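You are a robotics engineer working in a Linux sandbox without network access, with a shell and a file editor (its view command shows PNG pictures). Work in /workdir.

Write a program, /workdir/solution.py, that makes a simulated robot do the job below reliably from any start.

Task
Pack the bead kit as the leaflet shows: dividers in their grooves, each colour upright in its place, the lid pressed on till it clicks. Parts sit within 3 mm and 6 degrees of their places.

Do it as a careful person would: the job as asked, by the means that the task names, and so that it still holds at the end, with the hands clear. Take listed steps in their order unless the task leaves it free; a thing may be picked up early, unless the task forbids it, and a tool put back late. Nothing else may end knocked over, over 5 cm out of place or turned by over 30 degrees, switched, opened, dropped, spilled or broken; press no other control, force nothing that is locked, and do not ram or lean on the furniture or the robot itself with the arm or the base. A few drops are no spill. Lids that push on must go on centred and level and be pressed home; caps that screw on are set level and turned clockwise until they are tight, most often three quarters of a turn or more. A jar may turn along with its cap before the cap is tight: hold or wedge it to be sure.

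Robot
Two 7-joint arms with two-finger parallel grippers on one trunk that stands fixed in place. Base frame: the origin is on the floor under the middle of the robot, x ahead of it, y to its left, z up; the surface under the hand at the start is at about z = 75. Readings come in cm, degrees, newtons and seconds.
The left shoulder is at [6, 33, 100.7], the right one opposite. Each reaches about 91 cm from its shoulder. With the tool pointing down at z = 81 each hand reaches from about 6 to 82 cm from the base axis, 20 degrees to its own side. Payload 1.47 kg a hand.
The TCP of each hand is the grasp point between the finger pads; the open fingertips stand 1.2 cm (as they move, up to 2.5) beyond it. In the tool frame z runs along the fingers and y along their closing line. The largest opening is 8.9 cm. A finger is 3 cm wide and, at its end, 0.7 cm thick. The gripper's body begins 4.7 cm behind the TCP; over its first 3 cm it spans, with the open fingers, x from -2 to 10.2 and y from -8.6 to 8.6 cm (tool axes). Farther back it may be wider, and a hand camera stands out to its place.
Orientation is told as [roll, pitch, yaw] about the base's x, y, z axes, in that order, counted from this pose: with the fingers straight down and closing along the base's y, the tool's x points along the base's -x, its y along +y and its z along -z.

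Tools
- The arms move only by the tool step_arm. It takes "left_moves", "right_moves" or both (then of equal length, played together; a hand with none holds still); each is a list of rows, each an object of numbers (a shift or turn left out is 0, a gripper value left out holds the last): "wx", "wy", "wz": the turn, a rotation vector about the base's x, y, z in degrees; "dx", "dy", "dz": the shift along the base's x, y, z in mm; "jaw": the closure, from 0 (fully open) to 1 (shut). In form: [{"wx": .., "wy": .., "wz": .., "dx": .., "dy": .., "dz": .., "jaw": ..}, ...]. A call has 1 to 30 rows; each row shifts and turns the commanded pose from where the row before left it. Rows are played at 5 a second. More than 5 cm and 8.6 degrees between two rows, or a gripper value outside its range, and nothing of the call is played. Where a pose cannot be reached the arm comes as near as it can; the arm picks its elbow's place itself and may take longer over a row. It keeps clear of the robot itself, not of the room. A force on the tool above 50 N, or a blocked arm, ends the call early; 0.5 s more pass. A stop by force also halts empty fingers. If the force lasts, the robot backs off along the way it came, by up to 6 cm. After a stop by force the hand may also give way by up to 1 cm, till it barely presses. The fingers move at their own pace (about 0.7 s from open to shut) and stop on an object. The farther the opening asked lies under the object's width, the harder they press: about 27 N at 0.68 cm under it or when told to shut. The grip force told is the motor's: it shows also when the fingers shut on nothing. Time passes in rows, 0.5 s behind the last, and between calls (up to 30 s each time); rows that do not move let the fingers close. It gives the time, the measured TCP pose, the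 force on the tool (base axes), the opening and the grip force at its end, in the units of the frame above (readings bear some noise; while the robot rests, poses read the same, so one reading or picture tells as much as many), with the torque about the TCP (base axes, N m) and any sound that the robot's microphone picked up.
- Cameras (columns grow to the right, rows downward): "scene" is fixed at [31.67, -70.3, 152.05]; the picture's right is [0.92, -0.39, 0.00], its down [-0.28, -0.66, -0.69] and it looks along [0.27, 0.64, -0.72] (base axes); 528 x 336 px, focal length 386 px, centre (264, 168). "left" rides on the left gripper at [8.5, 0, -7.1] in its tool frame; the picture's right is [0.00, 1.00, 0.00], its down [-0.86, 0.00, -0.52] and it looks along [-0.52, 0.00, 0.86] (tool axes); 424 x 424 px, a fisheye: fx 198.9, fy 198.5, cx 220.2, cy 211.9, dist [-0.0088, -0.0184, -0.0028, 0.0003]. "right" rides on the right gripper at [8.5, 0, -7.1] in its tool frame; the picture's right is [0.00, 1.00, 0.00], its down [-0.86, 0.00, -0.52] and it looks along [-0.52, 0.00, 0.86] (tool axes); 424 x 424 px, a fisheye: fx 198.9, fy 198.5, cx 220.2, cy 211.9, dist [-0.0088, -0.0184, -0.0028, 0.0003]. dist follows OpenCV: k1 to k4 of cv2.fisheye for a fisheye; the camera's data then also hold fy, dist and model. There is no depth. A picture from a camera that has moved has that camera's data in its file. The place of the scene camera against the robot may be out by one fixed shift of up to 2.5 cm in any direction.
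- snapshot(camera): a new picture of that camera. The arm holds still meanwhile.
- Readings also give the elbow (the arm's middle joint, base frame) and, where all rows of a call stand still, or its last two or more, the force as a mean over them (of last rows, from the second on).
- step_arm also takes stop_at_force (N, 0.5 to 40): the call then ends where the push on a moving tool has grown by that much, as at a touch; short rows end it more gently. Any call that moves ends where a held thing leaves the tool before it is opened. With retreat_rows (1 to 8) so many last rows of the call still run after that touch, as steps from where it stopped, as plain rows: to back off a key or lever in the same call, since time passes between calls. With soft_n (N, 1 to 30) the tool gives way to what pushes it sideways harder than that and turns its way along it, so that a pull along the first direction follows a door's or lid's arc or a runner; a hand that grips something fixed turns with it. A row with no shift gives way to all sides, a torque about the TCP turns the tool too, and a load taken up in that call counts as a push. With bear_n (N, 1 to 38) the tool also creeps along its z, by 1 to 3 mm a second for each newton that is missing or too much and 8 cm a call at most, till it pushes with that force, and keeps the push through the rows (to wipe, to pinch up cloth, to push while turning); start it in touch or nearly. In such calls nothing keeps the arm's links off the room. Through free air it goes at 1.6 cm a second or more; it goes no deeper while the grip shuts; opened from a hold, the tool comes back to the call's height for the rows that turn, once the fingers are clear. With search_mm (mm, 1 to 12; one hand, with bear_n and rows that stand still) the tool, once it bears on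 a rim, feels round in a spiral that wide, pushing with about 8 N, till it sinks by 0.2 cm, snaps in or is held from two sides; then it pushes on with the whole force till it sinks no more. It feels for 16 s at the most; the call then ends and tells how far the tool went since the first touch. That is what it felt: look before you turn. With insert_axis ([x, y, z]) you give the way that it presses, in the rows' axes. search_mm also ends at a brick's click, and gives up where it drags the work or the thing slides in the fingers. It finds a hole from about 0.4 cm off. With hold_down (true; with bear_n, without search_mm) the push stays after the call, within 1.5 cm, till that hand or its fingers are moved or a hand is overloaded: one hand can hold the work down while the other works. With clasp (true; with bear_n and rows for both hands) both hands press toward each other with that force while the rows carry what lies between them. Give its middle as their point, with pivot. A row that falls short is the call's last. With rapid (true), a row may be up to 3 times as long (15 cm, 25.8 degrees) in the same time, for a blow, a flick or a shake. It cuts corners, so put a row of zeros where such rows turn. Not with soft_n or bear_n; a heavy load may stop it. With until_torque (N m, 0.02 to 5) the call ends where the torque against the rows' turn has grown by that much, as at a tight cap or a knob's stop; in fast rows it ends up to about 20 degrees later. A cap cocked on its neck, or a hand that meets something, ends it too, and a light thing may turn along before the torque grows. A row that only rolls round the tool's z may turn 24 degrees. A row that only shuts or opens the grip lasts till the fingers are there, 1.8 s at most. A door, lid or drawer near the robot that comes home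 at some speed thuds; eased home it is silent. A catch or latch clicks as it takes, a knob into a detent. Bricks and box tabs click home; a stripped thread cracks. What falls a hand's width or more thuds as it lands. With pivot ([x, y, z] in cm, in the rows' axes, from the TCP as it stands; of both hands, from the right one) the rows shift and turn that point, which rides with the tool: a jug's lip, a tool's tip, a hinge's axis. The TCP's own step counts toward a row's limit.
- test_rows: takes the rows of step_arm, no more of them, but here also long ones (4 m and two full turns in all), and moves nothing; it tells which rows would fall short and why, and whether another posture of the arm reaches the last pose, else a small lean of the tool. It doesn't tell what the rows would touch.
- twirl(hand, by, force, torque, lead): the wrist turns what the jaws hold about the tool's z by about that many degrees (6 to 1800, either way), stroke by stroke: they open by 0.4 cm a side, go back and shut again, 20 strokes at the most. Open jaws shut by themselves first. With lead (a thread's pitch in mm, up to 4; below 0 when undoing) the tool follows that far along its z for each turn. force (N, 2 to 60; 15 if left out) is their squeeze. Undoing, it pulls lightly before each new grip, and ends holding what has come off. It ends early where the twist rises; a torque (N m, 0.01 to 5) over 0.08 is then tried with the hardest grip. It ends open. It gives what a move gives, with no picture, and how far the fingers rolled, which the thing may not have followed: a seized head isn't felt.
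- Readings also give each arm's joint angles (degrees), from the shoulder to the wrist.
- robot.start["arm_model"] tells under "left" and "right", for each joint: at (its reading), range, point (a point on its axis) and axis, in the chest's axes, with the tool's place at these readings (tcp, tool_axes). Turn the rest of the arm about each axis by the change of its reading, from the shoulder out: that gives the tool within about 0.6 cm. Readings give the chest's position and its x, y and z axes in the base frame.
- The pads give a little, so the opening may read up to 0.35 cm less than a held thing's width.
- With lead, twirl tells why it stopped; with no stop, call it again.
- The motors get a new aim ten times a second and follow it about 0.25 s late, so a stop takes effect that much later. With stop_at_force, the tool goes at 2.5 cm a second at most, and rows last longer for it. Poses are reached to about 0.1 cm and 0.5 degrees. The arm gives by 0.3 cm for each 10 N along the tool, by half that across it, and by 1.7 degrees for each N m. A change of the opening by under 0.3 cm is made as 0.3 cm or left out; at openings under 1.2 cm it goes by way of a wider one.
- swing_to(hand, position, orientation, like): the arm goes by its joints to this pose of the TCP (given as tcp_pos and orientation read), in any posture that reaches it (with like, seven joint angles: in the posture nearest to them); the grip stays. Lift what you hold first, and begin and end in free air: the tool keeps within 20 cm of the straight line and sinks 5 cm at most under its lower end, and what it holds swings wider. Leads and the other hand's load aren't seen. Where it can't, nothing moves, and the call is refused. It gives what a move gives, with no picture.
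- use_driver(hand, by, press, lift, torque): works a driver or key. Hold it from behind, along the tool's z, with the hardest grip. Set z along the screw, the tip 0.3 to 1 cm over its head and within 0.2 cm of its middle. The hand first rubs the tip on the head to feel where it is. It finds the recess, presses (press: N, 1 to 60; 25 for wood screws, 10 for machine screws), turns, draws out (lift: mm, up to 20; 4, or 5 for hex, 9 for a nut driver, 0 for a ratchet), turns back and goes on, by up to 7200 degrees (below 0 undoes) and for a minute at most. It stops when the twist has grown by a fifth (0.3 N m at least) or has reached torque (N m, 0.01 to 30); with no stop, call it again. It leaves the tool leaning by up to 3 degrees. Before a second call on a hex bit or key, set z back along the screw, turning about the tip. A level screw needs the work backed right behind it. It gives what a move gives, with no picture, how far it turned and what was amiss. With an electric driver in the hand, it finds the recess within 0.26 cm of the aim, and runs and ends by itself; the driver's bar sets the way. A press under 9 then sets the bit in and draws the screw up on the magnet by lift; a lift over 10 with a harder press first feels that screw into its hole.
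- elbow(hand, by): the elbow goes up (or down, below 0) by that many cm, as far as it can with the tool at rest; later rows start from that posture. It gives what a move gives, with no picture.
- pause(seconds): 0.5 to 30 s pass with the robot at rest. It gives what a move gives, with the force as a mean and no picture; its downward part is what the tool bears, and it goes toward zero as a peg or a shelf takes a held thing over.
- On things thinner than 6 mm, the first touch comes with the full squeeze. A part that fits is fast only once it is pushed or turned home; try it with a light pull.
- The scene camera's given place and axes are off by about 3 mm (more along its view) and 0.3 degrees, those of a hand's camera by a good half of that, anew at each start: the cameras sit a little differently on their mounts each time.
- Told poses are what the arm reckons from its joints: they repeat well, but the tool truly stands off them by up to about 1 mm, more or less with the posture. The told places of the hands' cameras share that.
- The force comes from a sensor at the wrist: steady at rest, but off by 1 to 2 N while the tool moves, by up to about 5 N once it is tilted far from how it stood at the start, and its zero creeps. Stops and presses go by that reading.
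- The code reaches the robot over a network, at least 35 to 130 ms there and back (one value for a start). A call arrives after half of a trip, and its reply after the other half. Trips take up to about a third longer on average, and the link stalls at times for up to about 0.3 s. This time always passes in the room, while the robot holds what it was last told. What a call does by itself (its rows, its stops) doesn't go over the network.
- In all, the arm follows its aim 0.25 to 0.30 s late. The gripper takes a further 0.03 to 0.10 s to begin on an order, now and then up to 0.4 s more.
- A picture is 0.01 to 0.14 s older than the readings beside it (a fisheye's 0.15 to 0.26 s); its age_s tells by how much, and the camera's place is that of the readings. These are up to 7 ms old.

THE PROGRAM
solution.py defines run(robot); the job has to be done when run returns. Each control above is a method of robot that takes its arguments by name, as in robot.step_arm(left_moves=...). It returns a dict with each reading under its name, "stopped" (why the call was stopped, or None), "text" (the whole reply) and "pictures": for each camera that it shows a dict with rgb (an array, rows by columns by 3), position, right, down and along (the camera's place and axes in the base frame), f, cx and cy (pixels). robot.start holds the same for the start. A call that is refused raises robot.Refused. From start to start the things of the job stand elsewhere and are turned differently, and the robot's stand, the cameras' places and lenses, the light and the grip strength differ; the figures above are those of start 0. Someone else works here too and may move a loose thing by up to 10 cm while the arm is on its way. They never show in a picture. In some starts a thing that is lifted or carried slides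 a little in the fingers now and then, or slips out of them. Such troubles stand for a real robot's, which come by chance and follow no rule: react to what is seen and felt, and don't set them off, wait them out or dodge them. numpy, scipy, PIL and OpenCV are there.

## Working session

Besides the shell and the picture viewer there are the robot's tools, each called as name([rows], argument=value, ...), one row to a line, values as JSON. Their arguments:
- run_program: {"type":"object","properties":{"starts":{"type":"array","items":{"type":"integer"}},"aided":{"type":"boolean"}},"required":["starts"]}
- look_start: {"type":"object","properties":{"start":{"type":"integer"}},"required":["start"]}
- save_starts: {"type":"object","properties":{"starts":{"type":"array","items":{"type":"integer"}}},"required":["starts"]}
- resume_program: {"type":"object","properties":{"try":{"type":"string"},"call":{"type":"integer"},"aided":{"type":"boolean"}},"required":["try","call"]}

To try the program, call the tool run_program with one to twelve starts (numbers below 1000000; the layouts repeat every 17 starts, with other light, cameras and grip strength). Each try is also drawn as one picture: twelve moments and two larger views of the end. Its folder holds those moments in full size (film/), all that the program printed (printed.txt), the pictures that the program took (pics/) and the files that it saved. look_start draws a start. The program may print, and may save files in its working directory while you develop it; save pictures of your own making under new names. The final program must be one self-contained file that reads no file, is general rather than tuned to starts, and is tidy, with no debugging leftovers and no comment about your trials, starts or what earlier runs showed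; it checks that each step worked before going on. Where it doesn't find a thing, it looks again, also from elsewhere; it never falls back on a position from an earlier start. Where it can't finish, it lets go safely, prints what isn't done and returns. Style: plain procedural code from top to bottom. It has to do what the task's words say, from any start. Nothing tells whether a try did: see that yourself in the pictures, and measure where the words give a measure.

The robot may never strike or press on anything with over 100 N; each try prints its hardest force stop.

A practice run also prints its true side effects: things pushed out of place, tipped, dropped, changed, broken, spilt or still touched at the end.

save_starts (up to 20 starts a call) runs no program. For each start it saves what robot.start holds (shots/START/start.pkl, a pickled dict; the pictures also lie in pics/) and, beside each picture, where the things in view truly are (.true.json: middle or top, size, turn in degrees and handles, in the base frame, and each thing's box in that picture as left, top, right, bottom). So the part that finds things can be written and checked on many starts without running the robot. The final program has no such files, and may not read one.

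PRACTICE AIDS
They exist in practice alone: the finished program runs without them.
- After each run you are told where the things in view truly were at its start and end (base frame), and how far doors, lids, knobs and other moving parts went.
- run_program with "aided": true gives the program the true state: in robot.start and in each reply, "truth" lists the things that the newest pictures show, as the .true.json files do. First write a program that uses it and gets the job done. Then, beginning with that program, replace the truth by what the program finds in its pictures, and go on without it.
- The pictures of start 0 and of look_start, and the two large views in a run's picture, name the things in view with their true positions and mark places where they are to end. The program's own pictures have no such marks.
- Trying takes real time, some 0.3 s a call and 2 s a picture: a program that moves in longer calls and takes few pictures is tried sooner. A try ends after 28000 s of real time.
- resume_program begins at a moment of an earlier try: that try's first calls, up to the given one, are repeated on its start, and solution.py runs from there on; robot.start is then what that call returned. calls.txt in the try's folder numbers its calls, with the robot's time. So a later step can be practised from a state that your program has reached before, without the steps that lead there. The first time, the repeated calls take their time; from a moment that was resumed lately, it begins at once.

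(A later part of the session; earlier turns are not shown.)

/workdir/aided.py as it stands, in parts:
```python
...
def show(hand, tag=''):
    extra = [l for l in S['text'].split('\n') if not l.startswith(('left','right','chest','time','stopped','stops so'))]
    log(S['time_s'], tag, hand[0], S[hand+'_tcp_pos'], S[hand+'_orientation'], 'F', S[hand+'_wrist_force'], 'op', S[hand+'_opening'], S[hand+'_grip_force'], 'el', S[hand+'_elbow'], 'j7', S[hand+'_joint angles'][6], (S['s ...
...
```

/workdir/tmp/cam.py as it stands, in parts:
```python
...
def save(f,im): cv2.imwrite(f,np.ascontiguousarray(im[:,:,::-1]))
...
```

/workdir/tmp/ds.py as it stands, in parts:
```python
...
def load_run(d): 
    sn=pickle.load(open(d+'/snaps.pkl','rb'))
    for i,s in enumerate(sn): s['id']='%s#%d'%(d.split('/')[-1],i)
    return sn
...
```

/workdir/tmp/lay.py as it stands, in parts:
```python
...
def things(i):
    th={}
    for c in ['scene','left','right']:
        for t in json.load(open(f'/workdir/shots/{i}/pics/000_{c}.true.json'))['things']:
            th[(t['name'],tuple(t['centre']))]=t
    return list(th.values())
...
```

```bash
cd /workdir; ls; cat aided.py
```

```text
aided.py
pics
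runs
shots
solution.py
start0
tmp
import numpy as np, pickle
from scipy.spatial.transform import Rotation as Rot
S = {}; AIM = {}; LOG = []; SN = []
SH = {'left': np.array([6, 33.]), 'right': np.array([6, -33.])}
SIDE = {'left': 1, 'right': -1}
TIP = 2.46
def log(*a):
    with open('log.txt', 'a') as f: print(*a, file=f)
def call(name, **kw):
    r = getattr(S['robot'], name)(**kw); S.update(r); return r
def rot(a): return Rot.from_euler('xyz', a, degrees=True)
def azim(hand, p):
    d = np.asarray(p[:2]) - SH[hand]; return np.degrees(np.arctan2(d[1], d[0]))
def sync(hand, near=None):
    p = np.array(S[hand+'_tcp_pos']); a = np.array(S[hand+'_orientation'])
    if near is None: near = azim(hand, p) + SIDE[hand]*(180 + S[hand+'_joint angles'][6])
    a[2] += 360*np.round((near-a[2])/360)
    AIM[hand] = np.r_[p, a]
def show(hand, tag=''):
    extra = [l for l in S['text'].split('\n') if not l.startswith(('left','right','chest','time','stopped','stops so'))]
    log(S['time_s'], tag, hand[0], S[hand+'_tcp_pos'], S[hand+'_orientation'], 'F', S[hand+'_wrist_force'], 'op', S[hand+'_opening'], S[hand+'_grip_force'], 'el', S[hand+'_elbow'], 'j7', S[hand+'_joint angles'][6], (S['stopped'] or '')[:70], extra or '')
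def move(hand, pos=None, yaw=None, pitch=None, op=None, step=3.0, hold=1, **kw):
    a = AIM[hand]; b = a.copy()
    if pos is not None: b[:3] = pos
    if yaw is not None: b[5] = yaw; b[3] = 0
    if pitch is not None: b[4] = pitch
    n = int(max(1, np.ceil(np.linalg.norm(b[:3]-a[:3])/step), np.ceil(np.linalg.norm(b[3:]-a[3:])/8)))
    rows = []
    for i in range(n):
        u, v = a+(b-a)*i/n, a+(b-a)*(i+1)/n
        w = (rot(v[3:])*rot(u[3:]).inv()).as_rotvec(degrees=True); d = (v-u)[:3]*10
        rows.append(dict(dx=d[0], dy=d[1], dz=d[2], wx=w[0], wy=w[1], wz=w[2]))
    if op is not None: rows[0]['jaw'] = max(0, 1-op/8.88)
    rows += [dict(dx=0)]*hold
    for i in range(0, len(rows), 30):
        r = call('step_arm', **{hand+'_moves': rows[i:i+30]}, **kw)
        if r['stopped']: break
    AIM[hand] = b
    if r['stopped'] or 'bear_n' in kw: sync(hand, b[5])
    show(hand, '>%s' % np.round(b, 1).tolist())
    return r['stopped']
def toz(hand, z, **kw): return move(hand, [*AIM[hand][:2], z], **kw)
def grip(hand, op):
    call('step_arm', **{hand+'_moves': [dict(jaw=max(0, 1-op/8.88)), dict(dx=0)]}); show(hand, 'grip %g' % op)
    return S[hand+'_opening']
def snap(c, tag):
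    r = S['robot'].snapshot(camera=c); S['truth'] = r['truth']
    p = r['pictures'][c]
    SN.append(dict(pic=p, tag=tag, cam=c, truth=r['truth'], pos=S.get(c+'_tcp_pos'), ori=S.get(c+'_orientation'), op=S.get(c+'_opening')))
    log('  snap', len(SN)-1, tag)
    for t in r['truth']:
        same = [k for k in S['things'] if k['name'] == t['name']]
        if same and min(np.linalg.norm(np.subtract(k['centre'], t['centre'])) for k in same) > 0.15:
            log('     truth', t['name'], t['centre'], t['yaw'], t['tilt'])
            S['things'].append(t)
def near(name, p):
    c = [t for t in S['truth'] if name in t['name']]
    return min(c, key=lambda t: np.linalg.norm(np.subtract(t['centre'][:2], p[:2])))
def fit_yaw(hand, p, yaw, period=360):
    rel = SIDE[hand]*(yaw - azim(hand, p))
    rel = (rel-8) % period + 8
    return azim(hand, p) + SIDE[hand]*rel
def reach(hand, p): return np.linalg.norm(np.asarray(p[:2])-SH[hand])
def park(hand):
    toz(hand, max(AIM[hand][2], 88))
    if AIM[hand][2] > 99: move(hand, (47, S['Y']+SIDE[hand]*36, 99))
    move(hand, (47, S['Y']+SIDE[hand]*38, 97), SIDE[hand]*60, 0)
def use(hand):
    if S.get('busy') not in (None, hand): park(S['busy'])
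    S['busy'] = hand
def dirv(yaw): return np.array([np.cos(np.radians(yaw)), np.sin(np.radians(yaw)), 0])
def free_spot(hand, others, both=False):
    X, Y = S['X'], S['Y']; best = None
    for x in np.arange(X-24, X-13, 1.):
        for y in np.arange(17, 32, 1.):
            p = np.array([x, Y+SIDE[hand]*y])
            if both and max(reach(h, p) for h in SH) > 69: continue
            d = min([np.linalg.norm(p-o[:2]) for o in others]+[9]) + 0.02*x - 0.02*y
            if best is None or d > best[0]: best = d, p
    return best[1]
def pick_pack(hand, name, c, others):
    X, Y = S['X'], S['Y']
    use(hand)
    for attempt in range(6):
        yaw = azim(hand, c) + SIDE[hand]*35
        toz(hand, max(86, AIM[hand][2]))
        move(hand, np.r_[c[:2], 90] + 4*dirv(yaw)*(reach(hand, c) < 62 and c[0] < X-3), yaw, 0, op=5.5); snap(hand, 'pack look')
        t = near(name, c); c = np.array(t['centre'])
        if t['tilt'] > 10:
            move(hand, np.r_[c[:2], 86], yaw+SIDE[hand]*45); snap(hand, 'pack look2')
            d = [c[0]-(X+2.5), c[1]-(Y+36), X-29.5-c[0], Y-36-c[1]]
            head = 90*int(np.argmax(d)) if max(d) > 0 else -90*SIDE[hand]
            if t['tilt'] > 60: head += ((t['yaw']+90-head+90) % 180 - 90)
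            spot = free_spot(hand, others)
            if max(d) > 0:
                yaw = fit_yaw(hand, c, head, 180)
                move(hand, np.r_[c[:2], 83], yaw, op=5); snap(hand, 'lying pre')
                zc = c[2]+TIP-(0.7 if t['tilt'] > 60 else 0.0)
                toz(hand, zc, step=0.6, stop_at_force=6); grip(hand, 0)
                toz(hand, 86, step=1.5); snap(hand, 'lying held')
                if t['tilt'] > 60:
                    turn = -90*SIDE[hand]-head
                    move(hand, np.r_[spot, 86], fit_yaw(hand, spot, yaw+turn))
                    toz(hand, 81, step=1.5); toz(hand, 79.2, step=0.3, stop_at_force=3)
                else:
                    pitch = 25*np.sign(-dirv(yaw) @ dirv(head))
                    move(hand, np.r_[spot, 86], SIDE[hand]*90, pitch)
                    toz(hand, 81.5, step=1.5); toz(hand, 79.2, step=0.3, stop_at_force=3)
                grip(hand, 4.6); toz(hand, 86, step=1.5); c = np.r_[spot, 77.7]
            else:
                yaw = fit_yaw(hand, c, head+180)
                z = -rot([0, -25, yaw]).apply([0, 0, 1])
                g = c + 0.4*dirv(head) - z*(TIP-0.5)
                move(hand, g-5*z, yaw, -25, op=5); snap(hand, 'flip pre')
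                move(hand, g, step=0.6, stop_at_force=6); grip(hand, 0)
                toz(hand, 85, step=1.5); snap(hand, 'flip held')
                move(hand, np.r_[c[:2]+2*dirv(yaw)[:2], 85], SIDE[hand]*90, 52); snap('scene', 'flip')
                toz(hand, 81, step=1.5); toz(hand, 78.5, step=0.3, stop_at_force=3); snap('scene', 'flip')
                grip(hand, 5); snap(hand, 'flip released')
                z = -rot(AIM[hand][3:]).apply([0, 0, 1])
                move(hand, AIM[hand][:3]-2*z+[0, 0, 5], step=1.5); move(hand, [*AIM[hand][:2], 88], pitch=0)
            continue
        best = None
        for rel in np.arange(15, 195, 10.):
            yw = azim(hand, c)+SIDE[hand]*rel
            n = dirv(yw+90)[:2]
            cl = min([np.linalg.norm(c[:2]+s*2.9*n+k*dirv(yw)[:2]-o[:2]) for o in others for s in (-1, 1) for k in (-1.5, 0, 1.5)]+[3]) - 0.002*rel
            if best is None or cl > best[0]: best = cl, yw
        move(hand, np.r_[c[:2], c[2]+6.5], best[1], op=4.8); snap(hand, 'pack pre')
        t = near(name, c)
        if np.linalg.norm(t['centre']-c) > 0.3: log('MOVED'); c = np.array(t['centre']); continue
        toz(hand, c[2]+1.5-0.9+TIP, step=0.8, stop_at_force=6)
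        if grip(hand, 0) < 2.6: log('MISSED'); grip(hand, 5); continue
        toz(hand, 86, step=1.5); snap(hand, 'pack held')
        return True
def run(robot):
    try: job(robot)
    finally: pickle.dump(SN, open('snaps.pkl', 'wb'))
def job(robot):
    S.update(robot.start); S['robot'] = robot; S['things'] = list(S['truth'])
    for h in SH: sync(h)
    for c, p in robot.start['pictures'].items(): SN.append(dict(pic=p, tag='start', cam=c, truth=S['truth'], pos=S.get(c+'_tcp_pos'), ori=S.get(c+'_orientation'), op=8.88))
    X, Y, _ = near('long', (0, 0))['centre']; S['X'], S['Y'] = X, Y
    BX = X-9.5
    rounds = [t for t in S['truth'] if 'pack' in t['name'] or 'reel' in t['name']]
    log(X, Y, len(rounds), [t['name'][:4] for t in rounds])
    for h in SH: park(h)
    for h in SH:
        s = SIDE[h]; use(h)
        snap(h, 'survey'); snap('scene', 'survey')
        move(h, (max(X-12, 50), Y+s*22, 97), s*30); snap(h, 'survey')
        move(h, (BX, Y+s*3, 92), s*90); snap(h, 'box')
        move(h, (BX, Y, 86), s*90); snap(h, 'box')
        move(h, (BX, Y, 87), s*135); snap(h, 'box')
        move(h, (BX+2, Y+s*2, 88), 0); snap(h, 'box')
    h = min(SH, key=lambda h: reach(h, (X, Y))); s = SIDE[h]; use(h)
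    move(h, (X, Y, 88), s*90, op=1.8); snap(h, 'long look'); toz(h, 82.5, step=1.5); snap(h, 'long pre')
    t = near('long', (X, Y)); log(t)
    toz(h, 79.7, step=0.6, stop_at_force=4); grip(h, 0); snap(h, 'long gripped')
    toz(h, 85, step=1); snap(h, 'long held')
    move(h, (BX, Y, 85), step=2); toz(h, 83.4, step=0.8); snap(h, 'long over')
    toz(h, 79.9, step=0.3, stop_at_force=4); grip(h, 1.8); toz(h, 86, step=1.5); snap(h, 'long done')
    h = 'left'; use(h)
    for k in range(4):
        g = np.array([BX, Y+7.35-4.9*k]); r = np.array([X-6.5, Y+18.5+4*k])
        pitch = 0 if reach(h, g) < 69 else -20
        z = -rot([0, pitch, 0]).apply([0, 0, 1]); off = -z*TIP + [-2.3*(pitch != 0), 0, 0]
        move(h, (*r, 87), 0, 0, op=1.8); snap(h, 'short look')
        move(h, np.r_[r, 80]+off, 0, pitch, step=1.5); snap(h, 'short pre')
        toz(h, 77.3+off[2]+0.2*(pitch != 0), step=0.6, stop_at_force=4); grip(h, 0); snap(h, 'short gripped')
        toz(h, 82.5+off[2], step=1); move(h, np.r_[g, 82.5]+off, step=2); toz(h, 81.2+off[2], step=0.8); snap(h, 'short over')
        toz(h, 77.7+off[2], step=0.3, stop_at_force=4); grip(h, 1.5); toz(h, 86, step=1.5); snap(h, 'short done')
    todo = [[t['name'], np.array(t['centre'])] for t in S['order']] if 'order' in S else [[t['name'], np.array(t['centre'])] for t in rounds]
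    for i, (name, c) in enumerate(todo):
        others = [o[1] for o in todo[i+1:]]
        cell = np.array([BX+(2.45 if i < 5 else -2.45), Y+9.8-4.9*(i % 5)])
        h = 'left' if c[1] > Y else 'right'
        if not pick_pack(h, name, c, others): log('FAILED', i); return
        if reach(h, cell) > 70.5:
            spot = free_spot(h, others, True)
            move(h, np.r_[spot, 86], azim(h, spot)+SIDE[h]*35); toz(h, 81.5, step=1.5); toz(h, 80.3, step=0.3, stop_at_force=3); grip(h, 4.6); toz(h, 86)
            h = 'right' if h == 'left' else 'left'
            if not pick_pack(h, name, np.r_[spot, 77.7], others): log('FAILED', i); return
        move(h, np.r_[cell, 85.5], 0); snap(h, 'pack over')
        toz(h, 83, step=1); toz(h, 80.8, step=0.3, stop_at_force=3)
        grip(h, 3.55); toz(h, 86, step=1); snap(h, 'pack done')
    c = np.array(near('lid', (X-22, Y))['centre']); h = min(SH, key=lambda h: reach(h, (BX, Y))); s = SIDE[h]; use(h)
    move(h, (c[0], c[1], 92), s*90, op=4); snap(h, 'lid look')
    t = near('lid', c); c = np.array(t['centre']); yaw = fit_yaw(h, c, t['yaw'], 180)
    move(h, (c[0], c[1], 84), yaw); snap(h, 'lid pre')
    toz(h, 80.7, step=0.6, stop_at_force=4); grip(h, 0); snap(h, 'lid gripped')
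    toz(h, 86, step=1); snap(h, 'lid held'); move(h, (BX, Y, 86), s*90, step=1.5); toz(h, 85, step=0.5); snap(h, 'lid over')
    toz(h, 82, step=0.2, stop_at_force=4); snap(h, 'lid on')
    grip(h, 3); toz(h, AIM[h][2]+2.5, step=1); grip(h, 0); snap(h, 'lid free')
    toz(h, 83.5, step=0.3, stop_at_force=4)
    for f in (10, 20, 30, 38):
        move(h, hold=8, bear_n=f); log(near('lid', c))
    toz(h, 90, step=1); snap(h, 'lid done')
    park(h); snap('scene', 'end')
```

```bash
cd /workdir; cat tmp/cam.py; cat tmp/ds.py; cat tmp/lay.py; cat tmp/mont.py; cat tmp/lg.sh; ls runs; ls runs/007_start4 | head -30
```

```text
import numpy as np, cv2, json, glob
def load(f):
    f=f.replace('.png','').replace('.json','')
    p=json.load(open(f+'.json'))
    p={k:(np.array(v) if isinstance(v,list) else v) for k,v in p.items()}
    p['rgb']=cv2.imread(f+'.png')[:,:,::-1].copy()
    return p
def proj(p,P):
    P=np.asarray(P,float)-p['position']
    x,y,z=P@p['right'],P@p['down'],P@p['along']
    if p.get('model')=='fisheye':
        r=np.hypot(x,y)+1e-12; t=np.arctan2(r,z); k=p['dist']; t2=t*t
        d=t*(1+t2*(k[0]+t2*(k[1]+t2*(k[2]+t2*k[3]))))
        return np.stack([p['cx']+p['f']*d*x/r,p['cy']+p['fy']*d*y/r],-1)
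    return np.stack([p['cx']+p['f']*x/z,p['cy']+p['f']*y/z],-1)
def ray(p,uv):
    uv=np.asarray(uv,float)
    a=(uv[...,0]-p['cx'])/p['f']; b=(uv[...,1]-p['cy'])/p.get('fy',p['f'])
    if p.get('model')=='fisheye':
        d=np.hypot(a,b)+1e-12; t=d.copy(); k=p['dist']
        for _ in range(12):
            t2=t*t; t=d/(1+t2*(k[0]+t2*(k[1]+t2*(k[2]+t2*k[3]))))
        v=np.stack([np.sin(t)*a/d,np.sin(t)*b/d,np.cos(t)],-1)
    else: v=np.stack([a,b,np.ones_like(a)],-1)
    v=v@np.array([p['right'],p['down'],p['along']]); return v/np.linalg.norm(v,axis=-1,keepdims=True)
def onz(p,uv,z):
    v=ray(p,uv); return p['position']+v*((z-p['position'][2])/v[...,2])[...,None]
def plane(p,o,eu,ev,w,h,s):
    u,v=np.meshgrid(np.arange(int(w*s))/s,np.arange(int(h*s))/s)
    P=np.array(o,float)+u[...,None]*np.array(eu,float)+v[...,None]*np.array(ev,float)
    uv=proj(p,P).astype(np.float32)
    return cv2.remap(p['rgb'],uv[...,0],uv[...,1],cv2.INTER_CUBIC)
def top(p,x0,x1,y0,y1,z,s=20,grid=0):
    # picture: up=+x, left=+y
    im=plane(p,(x1,y1,z),(0,-1,0),(-1,0,0),y1-y0,x1-x0,s)
    if grid:
        for x in np.arange(np.ceil(x0/grid)*grid,x1,grid):
            r=int(round((x1-x)*s)); cv2.line(im,(0,r),(12,r),(255,255,0),1); cv2.putText(im,'%g'%x,(14,r+4),0,0.4,(255,255,0),1)
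        for y in np.arange(np.ceil(y0/grid)*grid,y1,grid):
            c=int(round((y1-y)*s)); cv2.line(im,(c,0),(c,12),(255,255,0),1); cv2.putText(im,'%g'%y,(c-8,24),0,0.4,(255,255,0),1)
    return im
def save(f,im): cv2.imwrite(f,np.ascontiguousarray(im[:,:,::-1]))
def tri(ps,uvs):
    A=np.zeros((3,3));b=np.zeros(3)
    for p,uv in zip(ps,uvs):
        v=ray(p,np.array(uv,float)); M=np.eye(3)-np.outer(v,v); A+=M; b+=M@p['position']
    return np.linalg.solve(A,b)
import pickle, glob, numpy as np
def load_run(d): 
    sn=pickle.load(open(d+'/snaps.pkl','rb'))
    for i,s in enumerate(sn): s['id']='%s#%d'%(d.split('/')[-1],i)
    return sn
RUNS=sorted(glob.glob('/workdir/runs/00[67]_start*'))
import json
def things(i):
    th={}
    for c in ['scene','left','right']:
        for t in json.load(open(f'/workdir/shots/{i}/pics/000_{c}.true.json'))['things']:
            th[(t['name'],tuple(t['centre']))]=t
    return list(th.values())
def XY(i):
    return [t for t in things(i) if t['name']=='long divider'][0]['centre'][:2]
import cv2,sys,numpy as np
# usage: mont.py out scale cols files...
out,sc,cols=sys.argv[1],float(sys.argv[2]),int(sys.argv[3])
ims=[cv2.resize(cv2.imread(f),None,fx=sc,fy=sc,interpolation=cv2.INTER_CUBIC) for f in sys.argv[4:]]
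for im,f in zip(ims,sys.argv[4:]): cv2.putText(im,f.split('/')[-1],(2,14),0,0.5,(0,255,255),1)
H=max(i.shape[0] for i in ims);W=max(i.shape[1] for i in ims)
ims=[cv2.copyMakeBorder(i,0,H-i.shape[0],0,W-i.shape[1],0) for i in ims]
while len(ims)%cols: ims.append(np.zeros_like(ims[0]))
cv2.imwrite(out,np.vstack([np.hstack(ims[i:i+cols]) for i in range(0,len(ims),cols)]))
#!/bin/bash
sed 's/stopped in row [0-9]* ([a-z]* hand)://; s/the force on the tool changed by as m[a-z ]*/TOUCH/; s/el \[[^]]*\] j7 [-0-9.]*//' | cut -c1-${1:-200}
002_start1
003_start1
004_start1
005_start1
006_start1
007_start0
007_start11
007_start14
007_start15
007_start4
007_start5
007_start8
calls.txt
film
film.png
log.txt
pics
printed.txt
snaps.pkl
solution.py
```

View /workdir/start0/pics/000_scene.png

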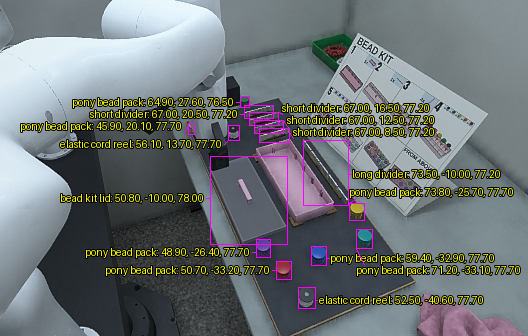

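```bash
cd /workdir; python tmp/mont.py tmp/a.png 0.75 4 $(for i in 0 1 2 3 4 5 6 7 8 9 10 11 12 13 14 15; do echo shots/$i/pics/000_scene.png; done); cat > tmp/show.py <<'E'
import sys; sys.path.insert(0,'/workdir/tmp')
from ds import *; from cam import *
# usage: show.py run out scale cols idx...
sn=load_run('/workdir/runs/'+sys.argv[1]); sc=float(sys.argv[3]); cols=int(sys.argv[4])
ims=[]
for i in sys.argv[5:]:
    s=sn[int(i)]; im=cv2.resize(s['pic']['rgb'],None,fx=sc,fy=sc,interpolation=cv2.INTER_CUBIC)
    cv2.putText(im,'%s %s %s'%(i,s['tag'],s['cam']),(2,14),0,0.5,(255,255,0),1); ims.append(im)
H=max(i.shape[0] for i in ims);W=max(i.shape[1] for i in ims)
ims=[cv2.copyMakeBorder(i,0,H-i.shape[0],0,W-i.shape[1],0) for i in ims]
while len(ims)%cols: ims.append(np.zeros_like(ims[0]))
save(sys.argv[2],np.vstack([np.hstack(ims[i:i+cols]) for i in range(0,len(ims),cols)]))
E
python -c "
import sys; sys.path.insert(0,'tmp')
from ds import *
sn=load_run('runs/007_start4')
print([(i,s['tag'],s['cam'][0]) for i,s in enumerate(sn)])"
```

```text
[(0, 'start', 's'), (1, 'start', 'r'), (2, 'start', 'l'), (3, 'survey', 'l'), (4, 'survey', 's'), (5, 'survey', 'l'), (6, 'box', 'l'), (7, 'box', 'l'), (8, 'box', 'l'), (9, 'box', 'l'), (10, 'survey', 'r'), (11, 'survey', 's'), (12, 'survey', 'r'), (13, 'box', 'r'), (14, 'box', 'r'), (15, 'box', 'r'), (16, 'box', 'r'), (17, 'long look', 'r'), (18, 'long pre', 'r'), (19, 'long gripped', 'r'), (20, 'long held', 'r'), (21, 'long over', 'r'), (22, 'long done', 'r'), (23, 'short look', 'l'), (24, 'short pre', 'l'), (25, 'short gripped', 'l'), (26, 'short over', 'l'), (27, 'short done', 'l'), (28, 'short look', 'l'), (29, 'short pre', 'l'), (30, 'short gripped', 'l'), (31, 'short over', 'l'), (32, 'short done', 'l'), (33, 'short look', 'l'),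 (34, 'short pre', 'l'), (35, 'short gripped', 'l'), (36, 'short over', 'l'), (37, 'short done', 'l'), (38, 'short look', 'l'), (39, 'short pre', 'l'), (40, 'short gripped', 'l'), (41, 'short over', 'l'), (42, 'short done', 'l'), (43, 'pack look', 'r'), (44, 'pack pre', 'r'), (45, 'pack held', 'r'), (46, 'pack over', 'r'), (47, 'pack done', 'r'), (48, 'pack look', 'l'), (49, 'pack pre', 'l'), (50, 'pack held', 'l'), (51, 'pack over', 'l'), (52, 'pack done', 'l'), (53, 'pack look', 'r'), (54, 'pack pre', 'r'), (55, 'pack held', 'r'), (56, 'pack over', 'r'), (57, 'pack done', 'r'), (58, 'pack look', 'l'), (59, 'pack pre', 'l'), (60, 'pack held', 'l'), (61, 'pack over', 'l'), (62, 'pack done', 'l'), (63, 'pack look', 'r'), (64, 'pack pre', 'r'), (65, 'pack held', 'r'), (66, 'pack over', 'r'), (67, 'pack done', 'r'), (68, 'pack look', 'l'), (69, 'pack look2', 'l'), (70, 'lying pre', 'l'), (71, 'lying held', 'l'), (72, 'pack look', 'l'), (73, 'pack look2', 'l'), (74, 'flip pre', 'l'), (75, 'flip held', 'l'), (76, 'flip', 's'), (77, 'flip', 's'), (78, 'flip released', 'l'), (79, 'pack look', 'l'), (80, 'pack pre', 'l'), (81, 'pack held', 'l'), (82, 'pack over', 'l'), (83, 'pack done', 'l'), (84, 'pack look', 'l'), (85, 'pack pre', 'l'), (86, 'pack held', 'l'), (87, 'pack over', 'l'), (88, 'pack done', 'l'), (89, 'pack look', 'r'), (90, 'pack pre', 'r'), (91, 'pack look', 'r'), (92, 'pack pre', 'r'), (93, 'pack held', 'r'), (94, 'pack over', 'r'), (95, 'pack done', 'r'), (96, 'pack look', 'r'), (97, 'pack look2', 'r'), (98, 'lying pre', 'r'), (99, 'lying held', 'r'), (100, 'pack look', 'r'), (101, 'pack look2', 'r'), (102, 'flip pre', 'r'), (103, 'flip held', 'r'), (104, 'flip', 's'), (105, 'flip', 's'), (106, 'flip released', 'r'), (107, 'pack look', 'r'), (108, 'pack pre', 'r'),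 (109, 'pack held', 'r'), (110, 'pack over', 'r'), (111, 'pack done', 'r'), (112, 'pack look', 'r'), (113, 'pack pre', 'r'), (114, 'pack held', 'r'), (115, 'pack over', 'r'), (116, 'pack done', 'r'), (117, 'lid look', 'r'), (118, 'lid pre', 'r'), (119, 'lid gripped', 'r'), (120, 'lid held', 'r'), (121, 'lid over', 'r'), (122, 'lid on', 'r'), (123, 'lid free', 'r'), (124, 'lid done', 'r'), (125, 'end', 's')]
```

View /workdir/tmp/a.png

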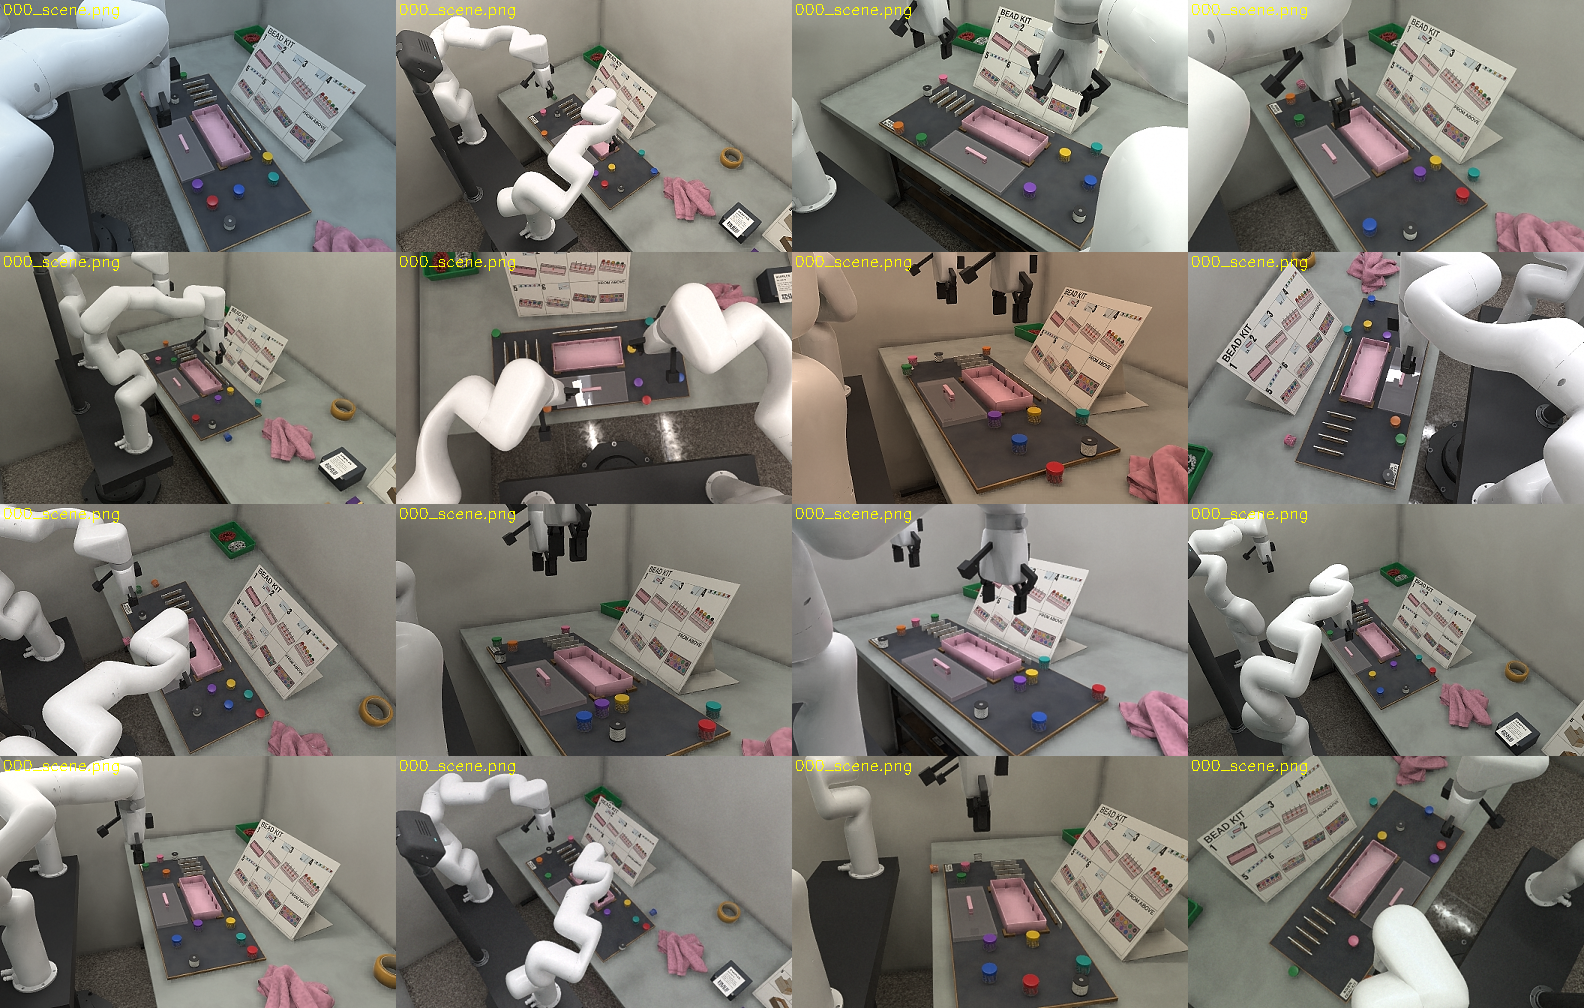

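```bash
cd /workdir; python tmp/show.py 007_start4 tmp/b.png 1.0 4 3 5 6 7 8 9 10 12 17 18 20 21
```

```text
(no output)
```

View /workdir/tmp/b.png

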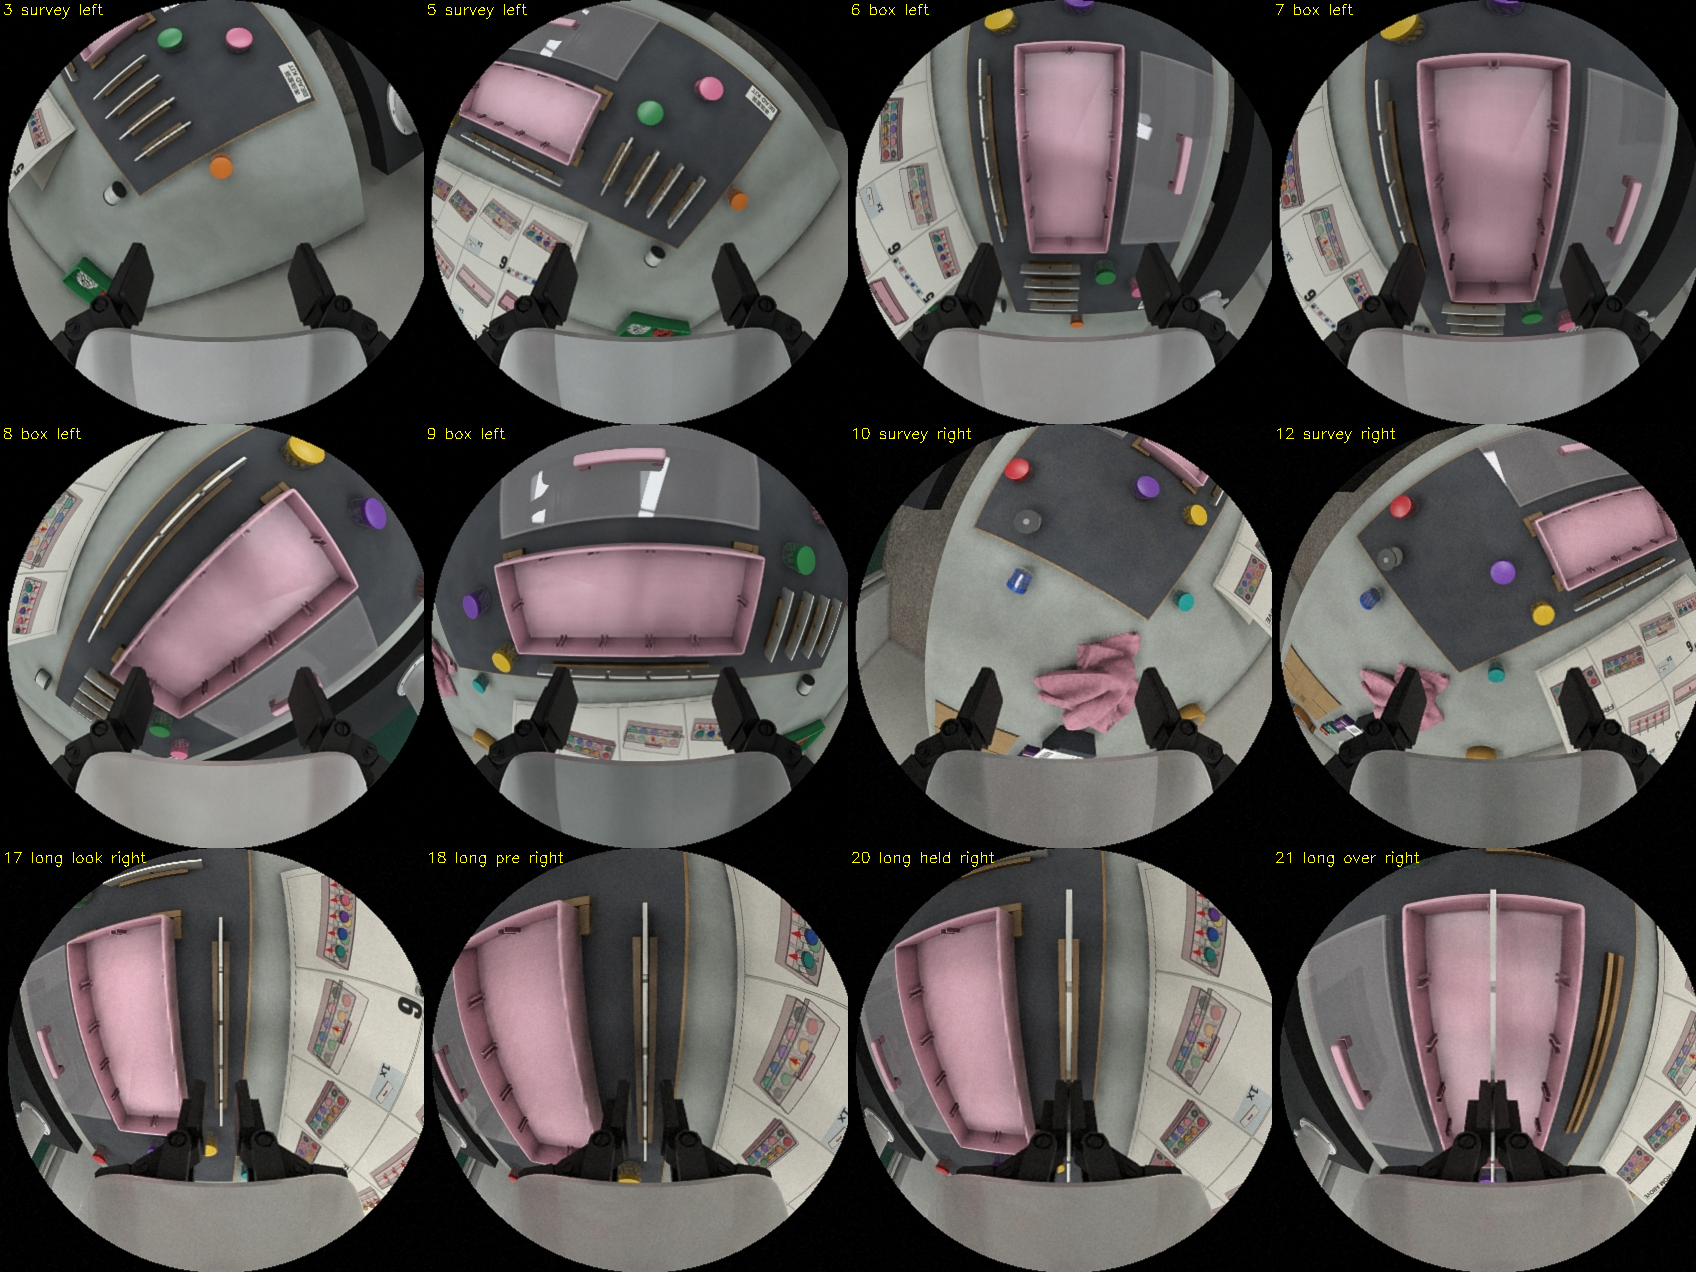

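```bash
cd /workdir; python -c "
import sys,json; sys.path.insert(0,'tmp')
from lay import *
for i in range(17):
    for t in things(i):
        if 'pack' not in t['name'] and 'reel' not in t['name'] and 'divider' not in t['name'] and 'lid' not in t['name']:
            if 'leaf' in t['name'] or i==0: print(i,t)
"; cat shots/2/pics/000_scene.true.json | head -c 1500
```

```text
{"time_s": 0.0, "things": [{"name": "long divider", "centre": [63.5, 5.0, 77.2], "size": [24.4, 0.2, 2.0], "yaw": -90.0, "tilt": 0, "foot_top_z": [76.2, 78.2], "box": [266, 138, 350, 183]}, {"name": "short divider", "centre": [57.0, 23.5, 77.2], "size": [9.7, 0.2, 2.0], "yaw": 0.0, "tilt": 0, "foot_top_z": [76.2, 78.2], "box": [217, 132, 243, 156]}, {"name": "short divider", "centre": [57.0, 27.5, 77.2], "size": [9.7, 0.2, 2.0], "yaw": 0.0, "tilt": 0, "foot_top_z": [76.2, 78.2], "box": [205, 126, 232, 150]}, {"name": "short divider", "centre": [57.0, 31.5, 77.2], "size": [9.7, 0.2, 2.0], "yaw": 0.0, "tilt": 0, "foot_top_z": [76.2, 78.2], "box": [194, 121, 220, 144]}, {"name": "short divider", "centre": [57.0, 35.5, 77.2], "size": [9.7, 0.2, 2.0], "yaw": 0.0, "tilt": 0, "foot_top_z": [76.2, 78.2], "box": [182, 116, 209, 138]}, {"name": "pony bead pack", "centre": [60.4, -29.1, 77.7], "size": [3.2, 3.2, 3.0], "yaw": 115.0, "tilt": 0, "foot_top_z": [76.2, 79.2]}, {"name": "pony bead pack", "centre": [35.8, 32.1, 77.7], "size": [3.2, 3.2, 3.0], "yaw": 103.0, "tilt": 0, "foot_top_z": [76.2, 79.2], "box": [134, 162, 150, 180]}, {"name": "pony bead pack", "centre": [57.2, -14.2, 77.7], "size": [3.2, 3.2, 3.0], "yaw": 144.0, "tilt": 0, "foot_top_z": [76.2, 79.2], "box": [355, 197, 372, 217]}, {"name": "pony bead pack", "centre": [36.5, 22.5, 77.7], "size": [3.2, 3.2, 3.0], "yaw": -74.0, "tilt": 0, "foot_top_z":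 [76.2, 79.2], "box": [165, 177, 181, 195]}, {"name": "elastic cord reel",
```

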